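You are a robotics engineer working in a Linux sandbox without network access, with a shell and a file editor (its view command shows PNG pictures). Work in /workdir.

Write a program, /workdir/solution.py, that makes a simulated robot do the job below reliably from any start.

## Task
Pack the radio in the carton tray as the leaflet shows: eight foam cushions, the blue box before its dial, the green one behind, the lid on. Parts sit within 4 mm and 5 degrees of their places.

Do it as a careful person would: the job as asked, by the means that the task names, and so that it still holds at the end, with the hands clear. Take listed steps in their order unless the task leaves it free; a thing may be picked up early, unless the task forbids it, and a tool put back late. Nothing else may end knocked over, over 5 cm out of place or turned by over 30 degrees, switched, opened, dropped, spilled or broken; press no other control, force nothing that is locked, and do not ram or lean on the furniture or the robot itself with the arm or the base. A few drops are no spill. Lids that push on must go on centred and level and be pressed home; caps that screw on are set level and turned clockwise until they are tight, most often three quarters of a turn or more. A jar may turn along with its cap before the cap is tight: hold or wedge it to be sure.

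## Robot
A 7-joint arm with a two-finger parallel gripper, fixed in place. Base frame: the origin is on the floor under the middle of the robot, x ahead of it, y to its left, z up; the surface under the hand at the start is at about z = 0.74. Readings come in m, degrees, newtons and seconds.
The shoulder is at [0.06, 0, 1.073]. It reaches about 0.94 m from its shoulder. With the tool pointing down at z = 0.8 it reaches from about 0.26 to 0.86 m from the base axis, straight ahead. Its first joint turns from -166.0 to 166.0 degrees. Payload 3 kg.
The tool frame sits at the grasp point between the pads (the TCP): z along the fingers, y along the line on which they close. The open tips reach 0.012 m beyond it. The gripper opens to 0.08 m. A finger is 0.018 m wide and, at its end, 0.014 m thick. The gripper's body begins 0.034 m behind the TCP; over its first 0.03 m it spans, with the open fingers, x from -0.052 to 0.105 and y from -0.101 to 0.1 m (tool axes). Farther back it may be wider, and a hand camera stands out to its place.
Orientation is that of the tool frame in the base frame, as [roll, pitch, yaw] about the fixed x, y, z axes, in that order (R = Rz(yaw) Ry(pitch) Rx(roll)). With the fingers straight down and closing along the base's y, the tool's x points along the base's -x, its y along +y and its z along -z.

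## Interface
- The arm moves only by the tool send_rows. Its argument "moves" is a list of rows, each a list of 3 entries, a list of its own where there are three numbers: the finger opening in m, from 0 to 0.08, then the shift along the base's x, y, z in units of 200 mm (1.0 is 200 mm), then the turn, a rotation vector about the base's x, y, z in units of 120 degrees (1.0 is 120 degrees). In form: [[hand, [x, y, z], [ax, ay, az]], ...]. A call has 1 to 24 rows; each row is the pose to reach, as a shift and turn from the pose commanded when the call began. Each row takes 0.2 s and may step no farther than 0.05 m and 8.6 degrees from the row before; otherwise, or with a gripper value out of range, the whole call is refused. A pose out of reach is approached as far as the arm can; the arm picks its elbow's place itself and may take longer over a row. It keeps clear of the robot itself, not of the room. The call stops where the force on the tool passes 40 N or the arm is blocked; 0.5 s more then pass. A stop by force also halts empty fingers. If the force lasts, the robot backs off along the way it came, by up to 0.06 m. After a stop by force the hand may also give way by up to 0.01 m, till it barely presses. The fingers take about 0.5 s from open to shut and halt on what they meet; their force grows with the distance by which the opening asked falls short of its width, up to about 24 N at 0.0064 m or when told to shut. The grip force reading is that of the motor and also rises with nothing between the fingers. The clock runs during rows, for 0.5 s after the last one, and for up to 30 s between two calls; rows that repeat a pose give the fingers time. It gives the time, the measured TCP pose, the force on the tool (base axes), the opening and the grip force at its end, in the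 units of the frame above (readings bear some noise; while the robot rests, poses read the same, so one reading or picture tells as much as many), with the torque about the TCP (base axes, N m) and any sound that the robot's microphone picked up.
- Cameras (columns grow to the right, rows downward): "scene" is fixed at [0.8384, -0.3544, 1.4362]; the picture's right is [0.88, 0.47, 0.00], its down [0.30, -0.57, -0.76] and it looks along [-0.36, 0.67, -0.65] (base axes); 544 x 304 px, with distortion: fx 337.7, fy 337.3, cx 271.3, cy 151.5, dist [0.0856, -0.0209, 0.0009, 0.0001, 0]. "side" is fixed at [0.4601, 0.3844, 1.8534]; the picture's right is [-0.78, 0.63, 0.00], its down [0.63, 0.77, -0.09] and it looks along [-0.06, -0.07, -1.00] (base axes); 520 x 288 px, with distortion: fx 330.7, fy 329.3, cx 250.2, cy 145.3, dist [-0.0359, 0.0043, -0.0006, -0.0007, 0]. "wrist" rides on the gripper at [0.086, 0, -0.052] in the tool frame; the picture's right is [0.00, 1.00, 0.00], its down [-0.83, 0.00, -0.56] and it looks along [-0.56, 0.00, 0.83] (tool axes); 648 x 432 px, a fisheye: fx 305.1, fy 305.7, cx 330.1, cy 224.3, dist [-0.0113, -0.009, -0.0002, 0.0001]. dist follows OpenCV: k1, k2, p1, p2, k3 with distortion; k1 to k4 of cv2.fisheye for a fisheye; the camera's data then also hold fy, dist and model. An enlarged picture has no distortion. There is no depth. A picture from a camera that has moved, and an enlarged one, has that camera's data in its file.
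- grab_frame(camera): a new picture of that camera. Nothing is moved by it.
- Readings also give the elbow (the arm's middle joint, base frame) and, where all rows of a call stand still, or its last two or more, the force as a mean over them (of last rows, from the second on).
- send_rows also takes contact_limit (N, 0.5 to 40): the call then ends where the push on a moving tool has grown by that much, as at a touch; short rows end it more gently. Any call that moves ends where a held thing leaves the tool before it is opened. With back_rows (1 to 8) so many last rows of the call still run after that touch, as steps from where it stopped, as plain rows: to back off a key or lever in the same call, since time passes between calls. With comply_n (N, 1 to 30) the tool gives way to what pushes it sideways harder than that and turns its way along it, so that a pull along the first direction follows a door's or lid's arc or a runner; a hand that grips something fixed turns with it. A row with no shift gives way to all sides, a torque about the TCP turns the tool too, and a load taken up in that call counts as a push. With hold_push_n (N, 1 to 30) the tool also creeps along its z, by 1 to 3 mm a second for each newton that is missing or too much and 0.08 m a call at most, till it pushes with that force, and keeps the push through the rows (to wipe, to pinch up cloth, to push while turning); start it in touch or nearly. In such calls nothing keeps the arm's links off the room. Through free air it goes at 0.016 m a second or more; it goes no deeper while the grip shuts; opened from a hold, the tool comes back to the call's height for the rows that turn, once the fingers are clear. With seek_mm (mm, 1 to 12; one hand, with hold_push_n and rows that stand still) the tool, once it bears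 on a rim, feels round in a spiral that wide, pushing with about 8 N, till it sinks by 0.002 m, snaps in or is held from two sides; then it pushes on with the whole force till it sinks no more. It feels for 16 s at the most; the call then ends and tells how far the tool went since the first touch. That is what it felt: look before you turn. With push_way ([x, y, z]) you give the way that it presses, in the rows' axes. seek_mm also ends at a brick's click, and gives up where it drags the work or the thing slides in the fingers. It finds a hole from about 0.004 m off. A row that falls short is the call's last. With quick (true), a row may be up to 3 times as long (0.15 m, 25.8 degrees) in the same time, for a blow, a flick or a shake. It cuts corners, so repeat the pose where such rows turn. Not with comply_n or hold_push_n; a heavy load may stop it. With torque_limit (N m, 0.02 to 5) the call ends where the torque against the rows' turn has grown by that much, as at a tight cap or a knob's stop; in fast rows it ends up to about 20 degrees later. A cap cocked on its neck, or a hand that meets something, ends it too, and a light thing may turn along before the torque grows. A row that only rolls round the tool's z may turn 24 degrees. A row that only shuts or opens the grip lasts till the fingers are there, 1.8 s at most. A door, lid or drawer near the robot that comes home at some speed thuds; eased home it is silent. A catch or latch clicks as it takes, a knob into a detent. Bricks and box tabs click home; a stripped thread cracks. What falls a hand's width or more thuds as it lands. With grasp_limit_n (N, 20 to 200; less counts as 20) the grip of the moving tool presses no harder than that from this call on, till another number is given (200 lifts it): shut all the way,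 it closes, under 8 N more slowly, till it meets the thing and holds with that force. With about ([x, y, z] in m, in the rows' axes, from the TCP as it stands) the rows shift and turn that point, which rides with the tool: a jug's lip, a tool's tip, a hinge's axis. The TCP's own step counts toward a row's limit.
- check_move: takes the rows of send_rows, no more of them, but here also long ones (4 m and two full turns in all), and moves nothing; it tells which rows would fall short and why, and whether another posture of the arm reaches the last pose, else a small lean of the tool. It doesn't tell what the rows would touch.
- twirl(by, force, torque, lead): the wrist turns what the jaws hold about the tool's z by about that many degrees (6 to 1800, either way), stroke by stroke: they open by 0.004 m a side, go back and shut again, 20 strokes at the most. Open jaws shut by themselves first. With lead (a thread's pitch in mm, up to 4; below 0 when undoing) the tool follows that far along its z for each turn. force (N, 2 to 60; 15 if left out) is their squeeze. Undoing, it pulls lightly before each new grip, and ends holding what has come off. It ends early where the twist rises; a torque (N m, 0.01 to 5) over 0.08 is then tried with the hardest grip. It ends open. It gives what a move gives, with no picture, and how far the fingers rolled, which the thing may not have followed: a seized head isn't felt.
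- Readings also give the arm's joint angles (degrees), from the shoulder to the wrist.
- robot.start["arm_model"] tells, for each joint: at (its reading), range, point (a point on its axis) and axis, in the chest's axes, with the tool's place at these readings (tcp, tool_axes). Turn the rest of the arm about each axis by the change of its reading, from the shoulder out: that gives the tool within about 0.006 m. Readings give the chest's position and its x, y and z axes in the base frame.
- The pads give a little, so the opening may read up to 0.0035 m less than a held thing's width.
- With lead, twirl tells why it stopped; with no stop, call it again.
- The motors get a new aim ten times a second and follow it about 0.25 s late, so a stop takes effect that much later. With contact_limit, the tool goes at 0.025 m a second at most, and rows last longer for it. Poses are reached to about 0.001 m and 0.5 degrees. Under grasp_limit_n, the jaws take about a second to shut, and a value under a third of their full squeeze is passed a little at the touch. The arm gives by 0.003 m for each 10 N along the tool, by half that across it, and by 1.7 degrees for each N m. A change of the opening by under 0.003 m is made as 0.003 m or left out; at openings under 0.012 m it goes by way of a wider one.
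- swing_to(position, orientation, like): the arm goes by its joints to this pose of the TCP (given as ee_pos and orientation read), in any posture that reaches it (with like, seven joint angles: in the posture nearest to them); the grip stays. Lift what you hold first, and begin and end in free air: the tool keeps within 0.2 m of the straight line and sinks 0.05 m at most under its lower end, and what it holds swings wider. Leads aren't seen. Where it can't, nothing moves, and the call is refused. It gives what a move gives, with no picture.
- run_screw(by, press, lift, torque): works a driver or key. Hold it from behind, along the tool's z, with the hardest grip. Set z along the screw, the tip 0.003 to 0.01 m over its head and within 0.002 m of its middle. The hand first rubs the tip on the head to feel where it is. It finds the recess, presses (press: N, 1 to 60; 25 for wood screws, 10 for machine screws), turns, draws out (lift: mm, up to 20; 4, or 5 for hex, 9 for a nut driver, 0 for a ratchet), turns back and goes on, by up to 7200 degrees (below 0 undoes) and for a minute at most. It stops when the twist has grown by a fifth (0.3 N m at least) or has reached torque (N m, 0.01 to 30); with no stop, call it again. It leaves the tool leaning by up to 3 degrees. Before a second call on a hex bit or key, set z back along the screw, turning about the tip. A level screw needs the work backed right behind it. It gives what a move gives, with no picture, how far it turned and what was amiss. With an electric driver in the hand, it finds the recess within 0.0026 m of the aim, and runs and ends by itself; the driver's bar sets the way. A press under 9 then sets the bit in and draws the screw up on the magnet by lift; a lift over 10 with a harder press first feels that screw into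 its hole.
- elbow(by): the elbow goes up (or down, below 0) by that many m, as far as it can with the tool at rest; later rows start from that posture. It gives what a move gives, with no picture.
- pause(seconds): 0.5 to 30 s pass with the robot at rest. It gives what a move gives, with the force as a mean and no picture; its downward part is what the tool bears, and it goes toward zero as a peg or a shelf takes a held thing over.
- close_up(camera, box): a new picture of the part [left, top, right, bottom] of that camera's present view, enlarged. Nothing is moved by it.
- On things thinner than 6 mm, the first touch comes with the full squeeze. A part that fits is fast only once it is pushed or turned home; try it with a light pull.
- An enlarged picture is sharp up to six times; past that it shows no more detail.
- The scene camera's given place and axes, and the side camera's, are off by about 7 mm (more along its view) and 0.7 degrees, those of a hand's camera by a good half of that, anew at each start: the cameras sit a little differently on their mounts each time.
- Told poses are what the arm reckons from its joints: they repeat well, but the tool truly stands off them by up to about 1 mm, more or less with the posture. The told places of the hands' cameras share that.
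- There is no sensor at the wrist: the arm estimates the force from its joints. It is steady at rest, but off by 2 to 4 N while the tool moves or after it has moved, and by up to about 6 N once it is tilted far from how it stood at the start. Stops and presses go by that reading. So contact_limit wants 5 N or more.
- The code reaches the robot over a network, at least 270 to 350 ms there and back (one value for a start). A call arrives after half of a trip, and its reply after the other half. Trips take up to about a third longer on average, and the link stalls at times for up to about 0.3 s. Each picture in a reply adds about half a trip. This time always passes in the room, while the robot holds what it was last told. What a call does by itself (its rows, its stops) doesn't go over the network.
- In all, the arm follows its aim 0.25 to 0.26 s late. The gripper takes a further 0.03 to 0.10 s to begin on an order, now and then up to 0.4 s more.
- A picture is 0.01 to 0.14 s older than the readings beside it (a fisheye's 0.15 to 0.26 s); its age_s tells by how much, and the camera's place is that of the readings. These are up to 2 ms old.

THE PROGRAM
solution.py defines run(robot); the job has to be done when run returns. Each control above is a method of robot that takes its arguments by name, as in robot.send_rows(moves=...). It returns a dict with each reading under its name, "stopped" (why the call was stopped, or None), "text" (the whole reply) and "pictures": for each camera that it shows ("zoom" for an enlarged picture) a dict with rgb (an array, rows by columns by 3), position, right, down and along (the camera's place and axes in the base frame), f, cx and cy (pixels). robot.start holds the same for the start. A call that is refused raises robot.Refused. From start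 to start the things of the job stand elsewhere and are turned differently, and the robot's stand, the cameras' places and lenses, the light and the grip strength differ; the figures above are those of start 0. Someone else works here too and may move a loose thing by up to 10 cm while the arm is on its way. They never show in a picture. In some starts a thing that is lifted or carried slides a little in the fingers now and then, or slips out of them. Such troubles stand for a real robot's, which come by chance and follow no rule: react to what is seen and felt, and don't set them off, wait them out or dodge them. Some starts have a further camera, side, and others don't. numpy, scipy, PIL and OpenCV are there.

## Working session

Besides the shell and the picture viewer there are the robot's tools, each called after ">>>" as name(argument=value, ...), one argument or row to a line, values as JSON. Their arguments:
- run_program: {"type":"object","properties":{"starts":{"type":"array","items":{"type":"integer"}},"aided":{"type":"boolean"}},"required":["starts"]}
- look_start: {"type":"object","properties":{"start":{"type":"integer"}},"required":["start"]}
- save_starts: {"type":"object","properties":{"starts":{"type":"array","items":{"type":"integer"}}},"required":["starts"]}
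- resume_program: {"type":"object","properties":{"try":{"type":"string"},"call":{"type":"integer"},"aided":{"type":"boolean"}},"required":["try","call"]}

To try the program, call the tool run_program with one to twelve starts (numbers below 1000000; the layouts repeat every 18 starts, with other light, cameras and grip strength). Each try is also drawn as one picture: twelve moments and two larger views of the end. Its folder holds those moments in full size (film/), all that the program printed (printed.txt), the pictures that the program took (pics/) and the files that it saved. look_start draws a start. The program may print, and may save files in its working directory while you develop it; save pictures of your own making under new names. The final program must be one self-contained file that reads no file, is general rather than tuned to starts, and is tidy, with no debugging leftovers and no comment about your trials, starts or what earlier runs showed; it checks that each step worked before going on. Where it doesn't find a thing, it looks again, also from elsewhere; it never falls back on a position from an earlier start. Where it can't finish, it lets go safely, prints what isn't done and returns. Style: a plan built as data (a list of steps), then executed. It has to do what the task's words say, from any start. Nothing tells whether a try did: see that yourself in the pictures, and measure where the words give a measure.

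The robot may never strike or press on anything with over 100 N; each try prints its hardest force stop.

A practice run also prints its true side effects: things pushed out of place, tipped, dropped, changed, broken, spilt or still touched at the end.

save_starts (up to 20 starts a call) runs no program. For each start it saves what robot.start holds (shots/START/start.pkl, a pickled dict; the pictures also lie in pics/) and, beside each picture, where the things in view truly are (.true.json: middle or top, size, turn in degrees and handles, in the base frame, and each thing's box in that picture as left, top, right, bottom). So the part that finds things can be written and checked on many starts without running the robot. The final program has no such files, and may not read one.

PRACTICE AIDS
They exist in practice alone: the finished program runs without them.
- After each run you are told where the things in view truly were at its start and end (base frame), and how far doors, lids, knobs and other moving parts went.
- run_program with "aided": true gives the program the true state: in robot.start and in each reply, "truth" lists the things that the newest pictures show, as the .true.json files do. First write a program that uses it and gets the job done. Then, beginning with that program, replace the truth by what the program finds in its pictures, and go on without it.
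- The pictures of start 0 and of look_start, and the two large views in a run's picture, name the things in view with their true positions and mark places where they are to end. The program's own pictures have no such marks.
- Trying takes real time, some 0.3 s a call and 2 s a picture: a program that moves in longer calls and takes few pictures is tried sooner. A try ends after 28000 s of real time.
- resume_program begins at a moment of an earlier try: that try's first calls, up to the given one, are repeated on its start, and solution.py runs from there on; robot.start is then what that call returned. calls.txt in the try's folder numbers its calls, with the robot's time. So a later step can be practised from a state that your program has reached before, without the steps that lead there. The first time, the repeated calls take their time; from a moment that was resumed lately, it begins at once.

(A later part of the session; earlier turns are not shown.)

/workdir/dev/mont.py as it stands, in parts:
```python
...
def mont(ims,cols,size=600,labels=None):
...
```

View /workdir/v/a.png

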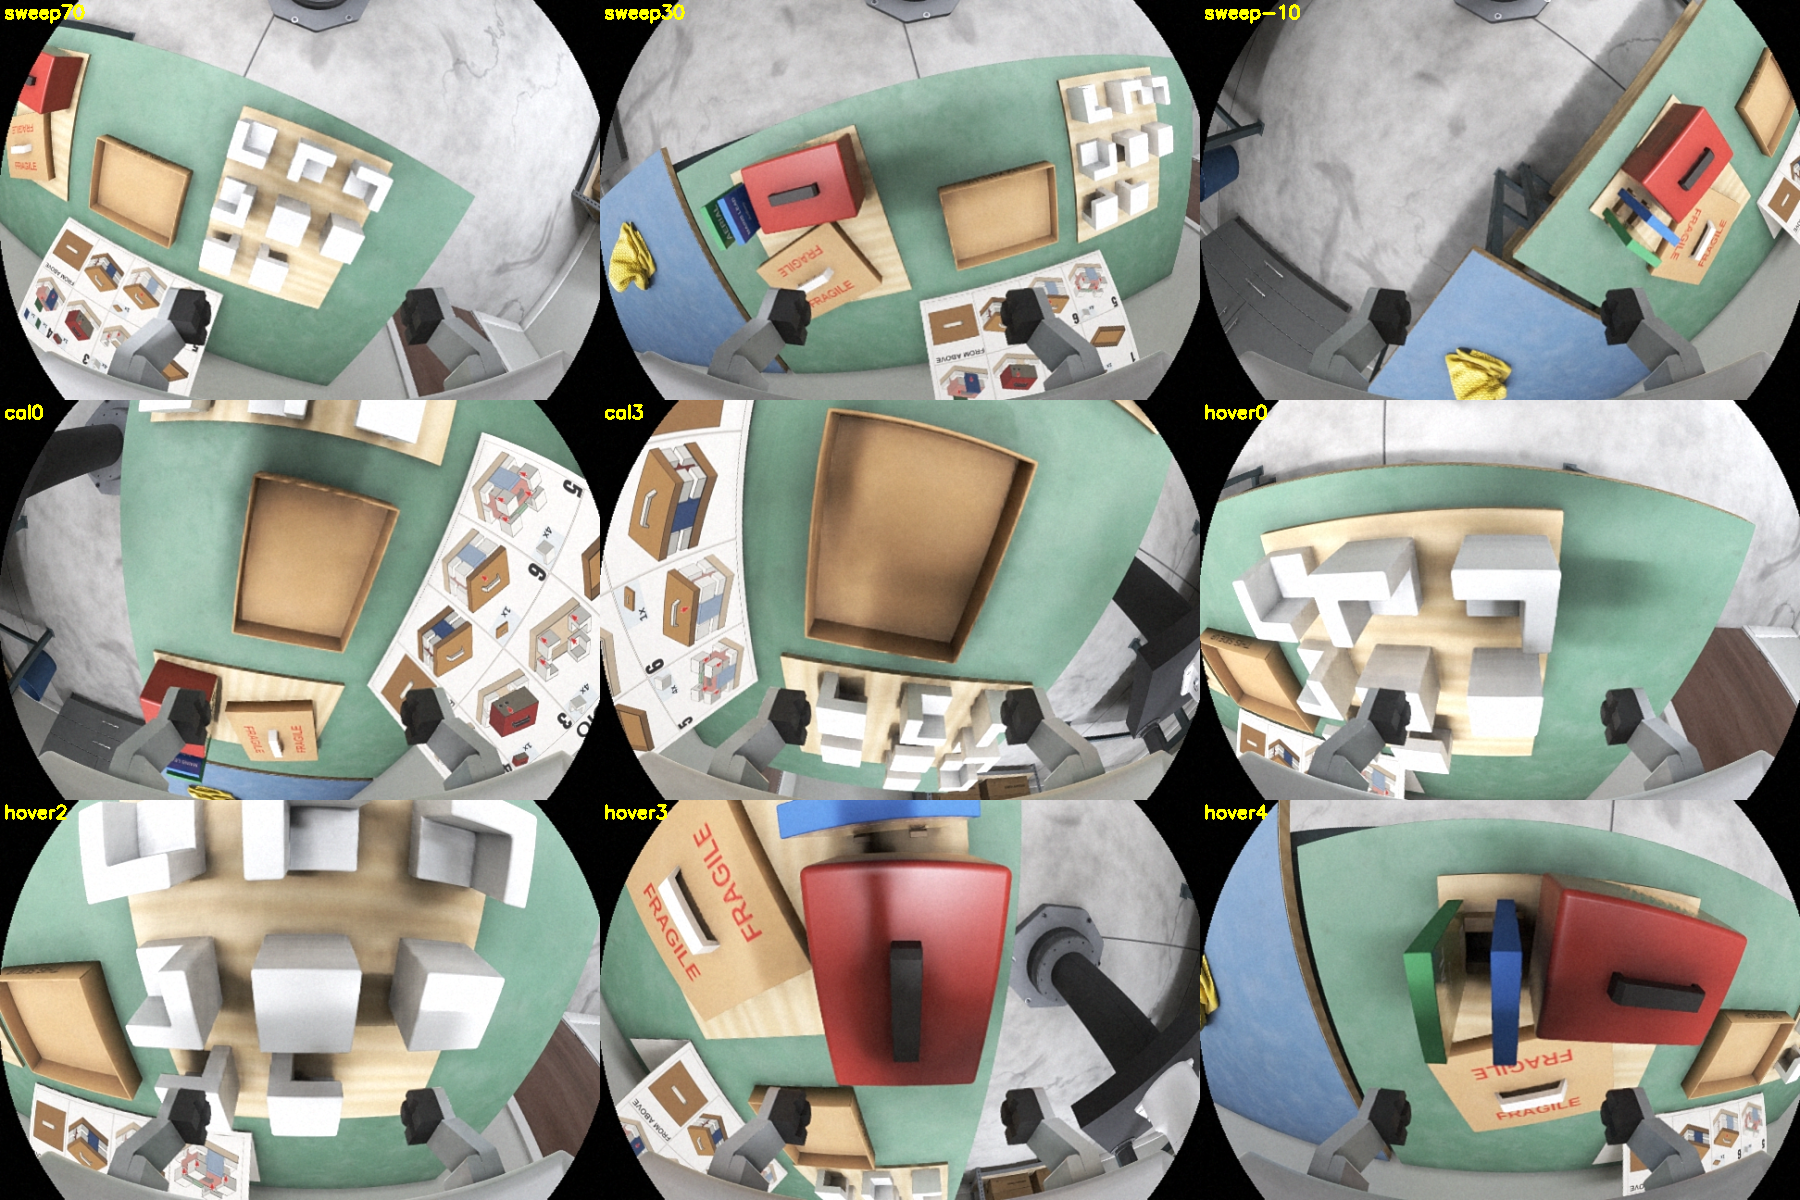

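```bash
cd /workdir && ls -la . src dev runs v | head -120 && cat src/10_base.py src/40_arm.py
```

```text
.:
total 44
drwxr-xr-x  9 agent agent 4096 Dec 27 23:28 .
drwxr-xr-x 22 root  root  4096 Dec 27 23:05 ..
drwxr-xr-x  2 agent agent 4096 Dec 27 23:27 dev
drwxr-xr-x  2 agent agent 4096 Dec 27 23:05 pics
drwxr-xr-x 13 agent agent 4096 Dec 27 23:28 runs
drwxr-xr-x 38 agent agent 4096 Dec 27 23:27 shots
-rw-r--r--  1 agent agent 7664 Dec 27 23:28 solution.py
drwxr-xr-x  2 agent agent 4096 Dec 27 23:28 src
drwxr-xr-x  3 agent agent 4096 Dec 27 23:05 start0
drwxr-xr-x  2 agent agent 4096 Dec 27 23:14 v

dev:
total 40
drwxr-xr-x 2 agent agent 4096 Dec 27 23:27 .
drwxr-xr-x 9 agent agent 4096 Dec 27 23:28 ..
-rw-r--r-- 1 agent agent 1740 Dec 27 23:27 col.py
-rw-r--r-- 1 agent agent 3686 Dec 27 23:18 geo.py
-rw-r--r-- 1 agent agent  655 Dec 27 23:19 m2.py
-rw-r--r-- 1 agent agent 3294 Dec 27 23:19 measure.py
-rw-r--r-- 1 agent agent 1857 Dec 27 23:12 mini.py
-rw-r--r-- 1 agent agent  665 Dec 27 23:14 mont.py
-rw-r--r-- 1 agent agent  728 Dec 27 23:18 par.pkl
-rw-r--r-- 1 agent agent 1275 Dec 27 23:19 par2.pkl

runs:
total 52
drwxr-xr-x 13 agent agent 4096 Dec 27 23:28 .
drwxr-xr-x  9 agent agent 4096 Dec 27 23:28 ..
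drwxr-xr-x  4 agent agent 4096 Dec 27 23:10 002_start0
drwxr-xr-x  4 agent agent 4096 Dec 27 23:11 003_start0
drwxr-xr-x  4 agent agent 4096 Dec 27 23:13 004_start0
drwxr-xr-x  4 agent agent 4096 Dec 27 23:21 005_start0
drwxr-xr-x  4 agent agent 4096 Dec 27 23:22 006_start0
drwxr-xr-x  4 agent agent 4096 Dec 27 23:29 008_start0
drwxr-xr-x  4 agent agent 4096 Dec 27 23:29 008_start15
drwxr-xr-x  4 agent agent 4096 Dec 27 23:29 008_start19
drwxr-xr-x  4 agent agent 4096 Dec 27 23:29 008_start2
drwxr-xr-x  4 agent agent 4096 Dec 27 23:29 008_start22
drwxr-xr-x  4 agent agent 4096 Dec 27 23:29 008_start7

src:
total 16
drwxr-xr-x 2 agent agent 4096 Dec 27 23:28 .
drwxr-xr-x 9 agent agent 4096 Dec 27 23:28 ..
-rw-r--r-- 1 agent agent 2203 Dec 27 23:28 10_base.py
-rw-r--r-- 1 agent agent 3710 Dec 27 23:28 40_arm.py

v:
total 32964
drwxr-xr-x 2 agent agent    4096 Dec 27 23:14 .
drwxr-xr-x 9 agent agent    4096 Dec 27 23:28 ..
-rw-r--r-- 1 agent agent 3383497 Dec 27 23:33 a.png
-rw-r--r-- 1 agent agent   28360 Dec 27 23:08 all.txt
-rw-r--r-- 1 agent agent 2805500 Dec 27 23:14 cap.png
-rw-r--r-- 1 agent agent 4805312 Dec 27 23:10 m_scene.png
-rw-r--r-- 1 agent agent 4230773 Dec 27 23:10 m_side.png
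-rw-r--r-- 1 agent agent 3710395 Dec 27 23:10 m_wrist0.png
-rw-r--r-- 1 agent agent 3639570 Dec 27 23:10 m_wrist1.png
-rw-r--r-- 1 agent agent 3485510 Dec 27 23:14 radio.png
-rw-r--r-- 1 agent agent 1317870 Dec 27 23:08 s0_scene.png
-rw-r--r-- 1 agent agent 1032927 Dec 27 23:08 s0_side.png
-rw-r--r-- 1 agent agent 1766759 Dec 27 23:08 s0_wrist.png
-rw-r--r-- 1 agent agent 3520072 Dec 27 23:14 tray.png
"""Packs the radio in its carton tray: cushions, radio, boxes, cushions, lid.

Every part is found in the wrist camera's pictures by fitting the edges of a block model to it.
Poses are 4 x 4 matrices; lengths are in metres and angles in radians.
"""
import itertools
from collections import namedtuple
from dataclasses import dataclass

import cv2
import numpy as np
from numpy.linalg import inv, norm
from scipy.spatial.transform import Rotation

MM = 0.001
DEG = np.pi / 180
TABLE_Z = 0.74


class Trouble(Exception):
    """A step can't be finished."""


# ---------------------------------------------------------------- geometry

def pose(shift=(0, 0, 0), turn=(0, 0, 0)):
    matrix = np.eye(4)
    matrix[:3, :3] = Rotation.from_rotvec(turn).as_matrix()
    matrix[:3, 3] = shift
    return matrix


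def upright(x, y, z, yaw=0.0):
    return pose((x, y, z), (0, 0, yaw))


def raised(frame, height):
    return pose((0, 0, height)) @ frame


def apply(frame, points):
    return np.asarray(points) @ frame[:3, :3].T + frame[:3, 3]


def turn_of(frame):
    return Rotation.from_matrix(frame[:3, :3]).as_rotvec()


def yaw_of(frame):
    return np.arctan2(frame[1, 0] - frame[0, 1], frame[0, 0] + frame[1, 1])


def lean_of(frame):
    return np.arccos(min(abs(frame[2, 2]), 1.0))


def wrap(angle, period=2 * np.pi):
    return (angle + period / 2) % period - period / 2


def unit(vectors):
    return vectors / (norm(vectors, axis=-1, keepdims=True) + 1e-12)


def block(x0, x1, y0, y1, z0, z1):
    """The lower and upper corner of a block whose bounds are given in millimetres."""
    return np.sort([[x0, y0, z0], [x1, y1, z1]], axis=0) * MM


def slab(length, width, z0, z1):
    return block(-length / 2, length / 2, -width / 2, width / 2, z0, z1)


def blocked(points, eye, blocks):
    """Tells for each point whether one of the blocks lies between it and the eye."""
    rays = (eye - points + 1e-9)[:, None]
    first = (blocks[:, 0] - points[:, None]) / rays
    second = (blocks[:, 1] - points[:, None]) / rays
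    enter = np.minimum(first, second).max(axis=2)
    leave = np.maximum(first, second).min(axis=2)
    return ((leave > np.maximum(enter, 0)) & (enter < 1)).any(axis=1)


# ---------------------------------------------------------------- the arm

SHOULDER = np.array([0.06, 0.0, 1.073])
FINGERS_DOWN = np.diag([-1.0, 1.0, -1.0, 1.0])
WIDE_OPEN = 0.08


def tool_at(position, heading, pitch=0.0):
    """Fingers down, the camera looking along the heading; a pitch above zero lifts the camera's side."""
    return upright(*position, heading) @ FINGERS_DOWN @ pose(turn=(0, pitch, 0))


def bearing(position):
    return np.arctan2(position[1] - SHOULDER[1], position[0] - SHOULDER[0])


def wrist_turn(tool):
    """How far the last joint stands from the middle of its range."""
    return wrap(yaw_of(tool @ FINGERS_DOWN) - bearing(tool[:3, 3]) - 45 * DEG)


def reachable(tool):
    """Whether the arm gets there with a bent elbow and room left in the last joint."""
    flange = tool[:3, 3] - 0.207 * tool[:3, 2] - SHOULDER
    along = flange @ tool[:3, 2]
    stretch = np.hypot(along, norm(flange - along * tool[:3, 2]) - 0.088)
    return 0.24 < stretch < 0.705 and abs(wrist_turn(tool)) < 135 * DEG


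def waypoints(start, goal, step):
    """Poses on the straight line to the goal, turning the way round that the last joint allows."""
    ends = []
    for tool in (start, goal):
        heading = wrist_turn(tool) + bearing(tool[:3, 3]) + 45 * DEG
        lean = turn_of(tool @ inv(tool_at((0, 0, 0), heading)))
        ends.append(np.r_[tool[:3, 3], heading, lean])
    change = ends[1] - ends[0]
    count = int(max(norm(change[:3]) / step, (abs(change[3]) + norm(change[4:])) / (8 * DEG))) + 1
    return [pose(at[:3], at[4:]) @ tool_at((0, 0, 0), at[3]) for at in np.linspace(*ends, count + 1)[1:]]


class Arm:
    """Moves the tool to poses in the base frame.

    Rows count from the commanded pose, so that pose (aim) is kept here and checked against the readings.
    """

    def __init__(self, robot):
        self.robot = robot
        self.read(robot.start)
        self.aim = self.tool.copy()
        self.agreed = 1
        self.opening = WIDE_OPEN

    def read(self, reply):
        turn = Rotation.from_euler("xyz", reply["orientation"], degrees=True).as_rotvec()
        self.tool = pose(reply["ee_pos"], turn)
        self.width = reply["gripper_width"]
        self.force = np.array(reply["contact_force"])
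        self.stopped = reply["stopped"]

    def send(self, poses, **options):
        rows = [[self.opening, ((to[:3, 3] - self.aim[:3, 3]) / 0.2).tolist(),
                 (turn_of(to @ inv(self.aim)) / (120 * DEG)).tolist()] for to in poses]
        self.read(self.robot.send_rows(moves=rows, **options))
        self.aim = poses[-1].copy()
        if self.stopped or norm(self.tool[:3, 3] - self.aim[:3, 3]) > 6 * MM:
            self.aim, self.agreed = self.tool.copy(), 0
            return False
        return True

    def move(self, *goals, step=0.04, touch=None, free=True):
        """Goes through the goals, and ends early at a push of touch newtons. Tells whether it arrived."""
        poses = [self.aim]
        for goal in goals:
            poses += waypoints(poses[-1], goal, step) + [goal]
        options = {"contact_limit": touch} if touch else {}
        for first in range(1, len(poses), 20):
            if not self.send(poses[first:first + 20], **options):
                return False
        if free:
            self.agreed += 1
            share = max(1 / self.agreed, 0.1)
            shift = share * (self.tool[:3, 3] - self.aim[:3, 3])
            self.aim[:3, :3] = pose(turn=share * turn_of(self.tool @ inv(self.aim)))[:3, :3] @ self.aim[:3, :3]
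            self.aim[:3, 3] += shift
        return True

    def set_fingers(self, opening):
        self.opening = float(opening)
        self.send([self.aim])
```

```bash
cd /workdir && cat solution.py | tail -90; cat dev/geo.py dev/mont.py dev/col.py
```

```text
def waypoints(start, goal, step):
    """Poses on the straight line to the goal, turning the way round that the last joint allows."""
    ends = []
    for tool in (start, goal):
        heading = wrist_turn(tool) + bearing(tool[:3, 3]) + 45 * DEG
        lean = turn_of(tool @ inv(tool_at((0, 0, 0), heading)))
        ends.append(np.r_[tool[:3, 3], heading, lean])
    change = ends[1] - ends[0]
    count = int(max(norm(change[:3]) / step, (abs(change[3]) + norm(change[4:])) / (8 * DEG))) + 1
    return [pose(at[:3], at[4:]) @ tool_at((0, 0, 0), at[3]) for at in np.linspace(*ends, count + 1)[1:]]


class Arm:
    """Moves the tool to poses in the base frame.

    Rows count from the commanded pose, so that pose (aim) is kept here and checked against the readings.
    """

    def __init__(self, robot):
        self.robot = robot
        self.read(robot.start)
        self.aim = self.tool.copy()
        self.agreed = 1
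        self.opening = WIDE_OPEN

    def read(self, reply):
        turn = Rotation.from_euler("xyz", reply["orientation"], degrees=True).as_rotvec()
        self.tool = pose(reply["ee_pos"], turn)
        self.width = reply["gripper_width"]
        self.force = np.array(reply["contact_force"])
        self.stopped = reply["stopped"]

    def send(self, poses, **options):
        rows = [[self.opening, ((to[:3, 3] - self.aim[:3, 3]) / 0.2).tolist(),
                 (turn_of(to @ inv(self.aim)) / (120 * DEG)).tolist()] for to in poses]
        self.read(self.robot.send_rows(moves=rows, **options))
        self.aim = poses[-1].copy()
        if self.stopped or norm(self.tool[:3, 3] - self.aim[:3, 3]) > 6 * MM:
            self.aim, self.agreed = self.tool.copy(), 0
            return False
        return True

    def move(self, *goals, step=0.04, touch=None, free=True):
        """Goes through the goals, and ends early at a push of touch newtons. Tells whether it arrived."""
        poses = [self.aim]
        for goal in goals:
            poses += waypoints(poses[-1], goal, step) + [goal]
        options = {"contact_limit": touch} if touch else {}
        for first in range(1, len(poses), 20):
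            if not self.send(poses[first:first + 20], **options):
                return False
        if free:
            self.agreed += 1
            share = max(1 / self.agreed, 0.1)
            shift = share * (self.tool[:3, 3] - self.aim[:3, 3])
            self.aim[:3, :3] = pose(turn=share * turn_of(self.tool @ inv(self.aim)))[:3, :3] @ self.aim[:3, :3]
            self.aim[:3, 3] += shift
        return True

    def set_fingers(self, opening):
        self.opening = float(opening)
        self.send([self.aim])


import pickle
def run(robot):
    arm=Arm(robot); out={}; truth={}
    def note(r):
        for x in r.get('truth') or []: truth[(x['name'],tuple(x['centre']))]=x
    def shot(n):
        r=robot.grab_frame(camera='wrist'); note(r); out[n]=dict(r['pictures']['wrist'],tool=arm.tool.copy(),w=arm.width,truth=r['truth'])
    def goto(T,z=1.0):
        a=arm.aim.copy(); b=T.copy(); z=max(z,T[2,3],a[2,3]); a[2,3]=b[2,3]=z
        if not arm.move(a,b,T): print('short',arm.stopped,T[:3,3],arm.tool[:3,3])
    note(robot.start)
    for az in (70,30,-10):
        a=az*DEG; goto(tool_at((0.06+0.58*np.cos(a),0.58*np.sin(a),1.12),a,12*DEG)); shot(f'sweep{az}')
    T=list(truth.values())
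    tr=[x for x in T if 'tray' in x['name']][0]; c=np.array(tr['centre']); b=bearing(c)
    for i,(h,z,back) in enumerate(((-75,1.0,0.06),(45,1.02,0.06),(165,1.0,0.06),(105,0.92,0.0),(-15,0.92,0.0))):
        h=b+h*DEG; goto(tool_at((c[0]-back*np.cos(h),c[1]-back*np.sin(h),z),h),0.9); shot(f'cal{i}')
    caps=[x for x in T if 'foam cushion cap' in x['name']]
    for i,x in enumerate([x for x in caps if x['tilt']==0][:2]+[x for x in caps if x['tilt']][:1]+[x for x in T if any(k in x['name'] for k in ('red table','blue','lid'))]):
        c=np.array(x['centre']); y=x['yaw']*DEG if not x['tilt'] else caps[0]['yaw']*DEG
        P=[tool_at((c[0],c[1],x['foot_top_z'][1]+0.07),y+k*np.pi/2,p*DEG) for p in (0,-15,15,-30,30) for k in ((0,1,2,3) if 'foam' in x['name'] else (0,2))]
        P=[p for p in P if reachable(p)]
        if P: goto(P[0],0.93); shot(f'hover{i}')
    out['truth']=list(truth.values()); out['start']={k:v for k,v in robot.start.items() if k!='pictures'}; out['startcam']=robot.start['pictures']['wrist']
    pickle.dump(out,open('set.pkl','wb'))
import numpy as np, cv2, pickle, itertools
from scipy.spatial.transform import Rotation as Rot
from scipy.optimize import least_squares
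def pose(p=(0,0,0),rv=(0,0,0)):
    T=np.eye(4); T[:3,:3]=Rot.from_rotvec(rv).as_matrix(); T[:3,3]=p; return T
def flat(x,y,z,yaw): return pose((x,y,z),(0,0,yaw))
def mv(T,P): return P@T[:3,:3].T+T[:3,3]
def edges(boxes):
    boxes=np.array(boxes,float)
    g=[np.unique(np.round(boxes[:,:,a],7)) for a in range(3)]
    c=np.stack(np.meshgrid(*[(x[1:]+x[:-1])/2 for x in g],indexing='ij'),-1)
    occ=np.pad(((c[...,None,:]>boxes[:,0])&(c[...,None,:]<boxes[:,1])).all(-1).any(-1),1)
    out=[]
    for a in range(3):
        b,d=(a+1)%3,(a+2)%3; o=occ.transpose(a,b,d)
        for i,j,k in itertools.product(range(len(g[a])-1),range(len(g[b])),range(len(g[d]))):
            q=o[i+1,j:j+2,k:k+2]
            if q.sum() in (1,3):
                cv=q.sum()==1; u,v=np.argwhere(q==cv)[0]; s=-1 if cv else 1
                p=np.zeros(3); p[a],p[b],p[d]=g[a][i],g[b][j],g[d][k]; e=p.copy(); e[a]=g[a][i+1]
                out.append((p,e,np.eye(3)[b]*s*(2*u-1),np.eye(3)[d]*s*(2*v-1),cv))
    return out
def proj(pic,C,P):
    q=(P-C[:3,3])@C[:3,:3]
    if pic.get('model')=='fisheye':
        r=np.hypot(q[:,0],q[:,1])+1e-12; t=np.arctan2(r,q[:,2]); k=pic['dist']
        s=t*(1+k[0]*t**2+k[1]*t**4+k[2]*t**6+k[3]*t**8)/r
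    else: s=1/q[:,2]
    return np.stack([pic['cx']+pic['f']*q[:,0]*s,pic['cy']+pic.get('fy',pic['f'])*q[:,1]*s],-1)
def told(pic):
    C=np.eye(4); C[:3,:3]=Rot.from_matrix(np.stack([pic['right'],pic['down'],pic['along']],1)).as_matrix(); C[:3,3]=pic['position']; return C
def hidden(P,eye,boxes):
    boxes=np.array(boxes); d=(eye-P)[:,None,:]; d=np.where(abs(d)<1e-9,1e-9,d)
    a=(boxes[:,0]-P[:,None])/d; b=(boxes[:,1]-P[:,None])/d
    lo=np.minimum(a,b).max(-1); hi=np.maximum(a,b).min(-1)
    return ((hi>np.maximum(lo,0))&(lo<1)).any(-1)
def B(x0,x1,y0,y1,z0,z1): return np.array([[x0,y0,z0],[x1,y1,z1]])/1000
def S(l,w,z0,z1): return B(-l/2,l/2,-w/2,w/2,z0,z1)
def cap(s=56,w=16,up=True):
    h=s/2
    return [B(-h,h,-h,h,0,w) if up else B(-h,h,-h,h,s-w,s),B(-h,-h+w,-h,h,0,s),B(-h,h,-h,-h+w,0,s)]
def tray(l=204,w=154,h=34,t=3,f=3):
    return [S(l,w,0,f),B(-l/2,-l/2+t,-w/2,w/2,0,h),B(l/2-t,l/2,-w/2,w/2,0,h),B(-l/2,l/2,-w/2,-w/2+t,0,h),B(-l/2,l/2,w/2-t,w/2,0,h)]
def samples(boxes,rad,eye,ts=np.linspace(.1,.9,12)):
    E=edges(boxes); P=[];D=[];N1=[];N2=[];CV=[];I=[]
    for i,(p,e,n1,n2,cv) in enumerate(E):
        for t in ts: P.append(p+(e-p)*t); D.append((e-p)/np.linalg.norm(e-p)); N1.append(n1); N2.append(n2); CV.append(cv); I.append(np.linalg.norm(e-p))
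    P,D,N1,N2,CV,I=map(np.array,(P,D,N1,N2,CV,I))
    v=eye-P; a=(v*N1).sum(1); b=(v*N2).sum(1)
    vis=~hidden(P+(N1+N2)*2e-4,eye,boxes)&np.where(CV,(a>0)|(b>0),(a>0)&(b>0))&(I>0.008)
    sil=CV&((a>0)!=(b>0))
    n=np.where(sil[:,None],abs(b)[:,None]*N1+abs(a)[:,None]*N2,N1+N2); n/=np.linalg.norm(n,axis=1)[:,None]
    P=P+(CV*rad)[:,None]*(n-N1-N2)
    return P,D,vis,sil
def find(img,uv,nn,R):
    s=np.arange(-R-1,R+1.01,0.5); tt=np.stack([-nn[:,1],nn[:,0]],1)
    prof=0
    for k in (-3,-1.5,0,1.5,3):
        xy=(uv[:,None]+s[None,:,None]*nn[:,None]+k*tt[:,None]).astype(np.float32)
        prof=prof+cv2.remap(img,xy[...,0],xy[...,1],cv2.INTER_LINEAR,borderMode=cv2.BORDER_REPLICATE)/5
    g=np.linalg.norm(prof[:,2:]-prof[:,:-2],axis=-1); s=s[1:-1]
    pk=(g[:,1:-1]>=g[:,2:])&(g[:,1:-1]>g[:,:-2])
    sc=np.where(pk,g[:,1:-1]*np.exp(-0.5*(s[1:-1]/(0.6*R))**2),0); j=sc.argmax(1)+1; i=np.arange(len(g))
    den=g[i,j-1]-2*g[i,j]+g[i,j+1]
    return s[j]+0.25*(g[i,j-1]-g[i,j+1])/np.where(abs(den)<1e-6,-1,den),np.where(sc.max(1)>0,g[i,j],0)
import cv2,numpy as np
def mont(ims,cols,size=600,labels=None):
    out=[]
    for i,im in enumerate(ims):
        s=size/max(im.shape[:2]); im=cv2.resize(im,None,fx=s,fy=s,interpolation=cv2.INTER_AREA if s<1 else cv2.INTER_CUBIC)
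        out.append(im)
    H=max(i.shape[0] for i in out); W=max(i.shape[1] for i in out)
    o=[]
    for i,im in enumerate(out):
        c=np.zeros((H,W,3),np.uint8); c[:im.shape[0],:im.shape[1]]=im
        if labels: cv2.putText(c,str(labels[i]),(4,18),0,0.6,(0,255,255),2)
        o.append(c)
    while len(o)%cols: o.append(np.zeros((H,W,3),np.uint8))
    return np.vstack([np.hstack(o[i:i+cols]) for i in range(0,len(o),cols)])
import sys,json; sys.path.insert(0,'dev')
from geo import *; from mont import *
out={}
ims=[]
def truth(s):
    t={}
    for c in ('scene','wrist','side'):
        try: L=json.load(open(f'shots/{s}/pics/000_{c}.true.json'))['things']
        except FileNotFoundError: continue
        for x in L: t[(x['name'],tuple(x['centre']))]=x
    return list(t.values())
for s in range(36):
    d=pickle.load(open(f'shots/{s}/start.pkl','rb')); pic=d['pictures']['wrist']; C=told(pic)
    if s>=18: print(s,list(d['pictures']),[(x['centre'],x['yaw']) for x in truth(s) if 'tray' in x['name']],[(x['centre'],x['yaw']) for x in truth(s-18) if 'tray' in x['name']],pic['f'],pic['cx'],pic['rgb'].shape)
    ims.append(pic['rgb'][...,::-1])
    for x in truth(s):
        n=x['name']; c=np.array(x['centre']); T=flat(c[0],c[1],0,np.radians(x['yaw']))
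        P={'shallow carton tray':[0,0,.743],'foam cushion cap':[0,0,.805],'red table radio':[0.055,0.0,.839],'blue lead box':[0,0,.871],'green aerial box':[0,0,.871],'carton lid with a handle':[0.08,0,.775],'board for foam cushions':[0.,0.1,.749]}.get(n)
        if P is None or (n.startswith('foam') and x['tilt']==0): continue
        L=[(n,P)]+([('table',[0,0.12,.74]),('table',[0,-0.12,.74])] if 'tray' in n else [])
        for n,P in L:
            u=proj(pic,C,mv(T,np.array([P])))[0]
            if 5<u[1]<300 and np.hypot(u[0]-330,u[1]-224)<290:
                v=pic['rgb'][int(u[1])-1:int(u[1])+2,int(u[0])-1:int(u[0])+2].reshape(-1,3).mean(0)
                l=np.log(v+12); out.setdefault(n,[]).append([l[0]-l[1],l[2]-l[1],v.max()])
for n,v in out.items(): print(n,len(v),np.round(np.percentile(v,[3,15,50,85,97],axis=0).T,2).tolist())
cv2.imwrite('v/a.png',mont(ims,6,320,list(range(36))))
```

View /workdir/start0/pics/000_scene.png

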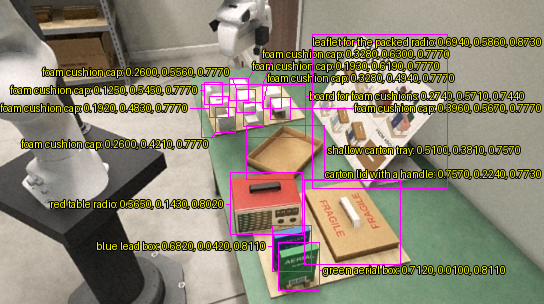

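```bash
cd /workdir && cat > dev/showset.py <<'E'
import sys,pickle; sys.path.insert(0,'dev')
from mont import *
d=pickle.load(open(f'runs/008_start{sys.argv[1]}/set.pkl','rb'))
ks=[k for k in d if k[:3] in('swe','cal','hov')]
if len(sys.argv)>2: ks=sys.argv[2:]
cv2.imwrite('v/a.png',mont([d[k]['rgb'][...,::-1] for k in ks],3,648,ks))
print({k:v for k,v in d[ks[0]].items() if k not in('rgb','truth')})
for x in d['truth']: print(x)
E
python dev/showset.py 7 sweep70 sweep30 sweep-10 cal0 cal1 cal3 hover0 hover2 hover3
```

```text
{'position': array([0.232 , 0.476 , 1.1886]), 'right': array([-0.9397,  0.3419, -0.0031]), 'down': array([0.3153, 0.8698, 0.3794]), 'along': array([ 0.1324,  0.3556, -0.9252]), 'f': 305.1, 'cx': 330.1, 'cy': 224.3, 'fy': 305.7, 'dist': array([-0.0113, -0.009 , -0.0002,  0.0001]), 'model': 'fisheye', 'age_s': 0.201, 'tool': array([[-0.3362741 , -0.93933589, -0.06758558,  0.258     ],
       [-0.91891216,  0.34298165, -0.19484358,  0.5452    ],
       [ 0.20620419, -0.00341563, -0.97850302,  1.1204    ],
       [ 0.        ,  0.        ,  0.        ,  1.        ]]), 'w': 0.08}
{'name': 'shallow carton tray', 'centre': [0.612, 0.395, 0.757], 'size': [0.204, 0.154, 0.034], 'yaw': 29.0, 'tilt': 0, 'foot_top_z': [0.74, 0.774]}
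{'name': 'foam cushion cap', 'centre': [0.258, 0.552, 0.777], 'size': [0.056, 0.056, 0.056], 'yaw': -37.0, 'tilt': 0, 'foot_top_z': [0.749, 0.805]}
{'name': 'foam cushion cap', 'centre': [0.332, 0.496, 0.777], 'size': [0.056, 0.056, 0.056], 'yaw': 53.0, 'tilt': 0, 'foot_top_z': [0.749, 0.805]}
{'name': 'foam cushion cap', 'centre': [0.405, 0.441, 0.777], 'size': [0.056, 0.056, 0.056], 'yaw': 143.0, 'tilt': 0, 'foot_top_z': [0.749, 0.805]}
{'name': 'foam cushion cap', 'centre': [0.465, 0.52, 0.777], 'size': [0.056, 0.056, 0.056], 'yaw': -127.0, 'tilt': 0, 'foot_top_z': [0.749, 0.805]}
{'name': 'foam cushion cap', 'centre': [0.392, 0.576, 0.777], 'size': [0.056, 0.056, 0.056], 'yaw': -175.0, 'tilt': 90, 'foot_top_z': [0.749, 0.805]}
{'name': 'foam cushion cap', 'centre': [0.319, 0.631, 0.777], 'size': [0.056, 0.056, 0.056], 'yaw': -81.0, 'tilt': 90, 'foot_top_z': [0.749, 0.805]}
{'name': 'foam cushion cap', 'centre': [0.452, 0.655, 0.777], 'size': [0.056, 0.056, 0.056], 'yaw': 11.0, 'tilt': 90, 'foot_top_z': [0.749, 0.805]}
{'name': 'foam cushion cap', 'centre': [0.526, 0.6, 0.777], 'size': [0.056, 0.056, 0.056], 'yaw': 97.0, 'tilt': 90, 'foot_top_z': [0.749, 0.805]}
{'name': 'red table radio', 'centre': [0.766, 0.1, 0.802], 'size': [0.16, 0.11, 0.106], 'yaw': -50.0, 'tilt': 0, 'foot_top_z': [0.749, 0.855]}
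{'name': 'blue lead box', 'centre': [0.842, 0.01, 0.811], 'size': [0.076, 0.015, 0.12], 'yaw': 40.0, 'tilt': 0, 'foot_top_z': [0.751, 0.871]}
{'name': 'green aerial box', 'centre': [0.87, -0.024, 0.811], 'size': [0.076, 0.015, 0.12], 'yaw': 40.0, 'tilt': 0, 'foot_top_z': [0.751, 0.871]}
{'name': 'carton lid with a handle', 'centre': [0.927, 0.187, 0.773], 'size': [0.207, 0.157, 0.048], 'yaw': -50.0, 'tilt': 0, 'foot_top_z': [0.749, 0.797]}
{'name': 'board for foam cushions', 'centre': [0.404, 0.592, 0.744], 'size': [0.26, 0.33, 0.009], 'yaw': -37.0, 'tilt': 0, 'foot_top_z': [0.74, 0.749]}
{'name': 'leaflet for the packed radio', 'centre': [0.858, 0.57, 0.873], 'size': [0.42, 0.193, 0.265], 'yaw': -45.0, 'tilt': 0, 'foot_top_z': [0.74, 1.005]}
{'name': 'board for the radio', 'centre': [0.877, 0.131, 0.755], 'size': [0.26, 0.33, 0.031], 'yaw': -50.0, 'tilt': 0, 'foot_top_z': [0.74, 0.771]}
```

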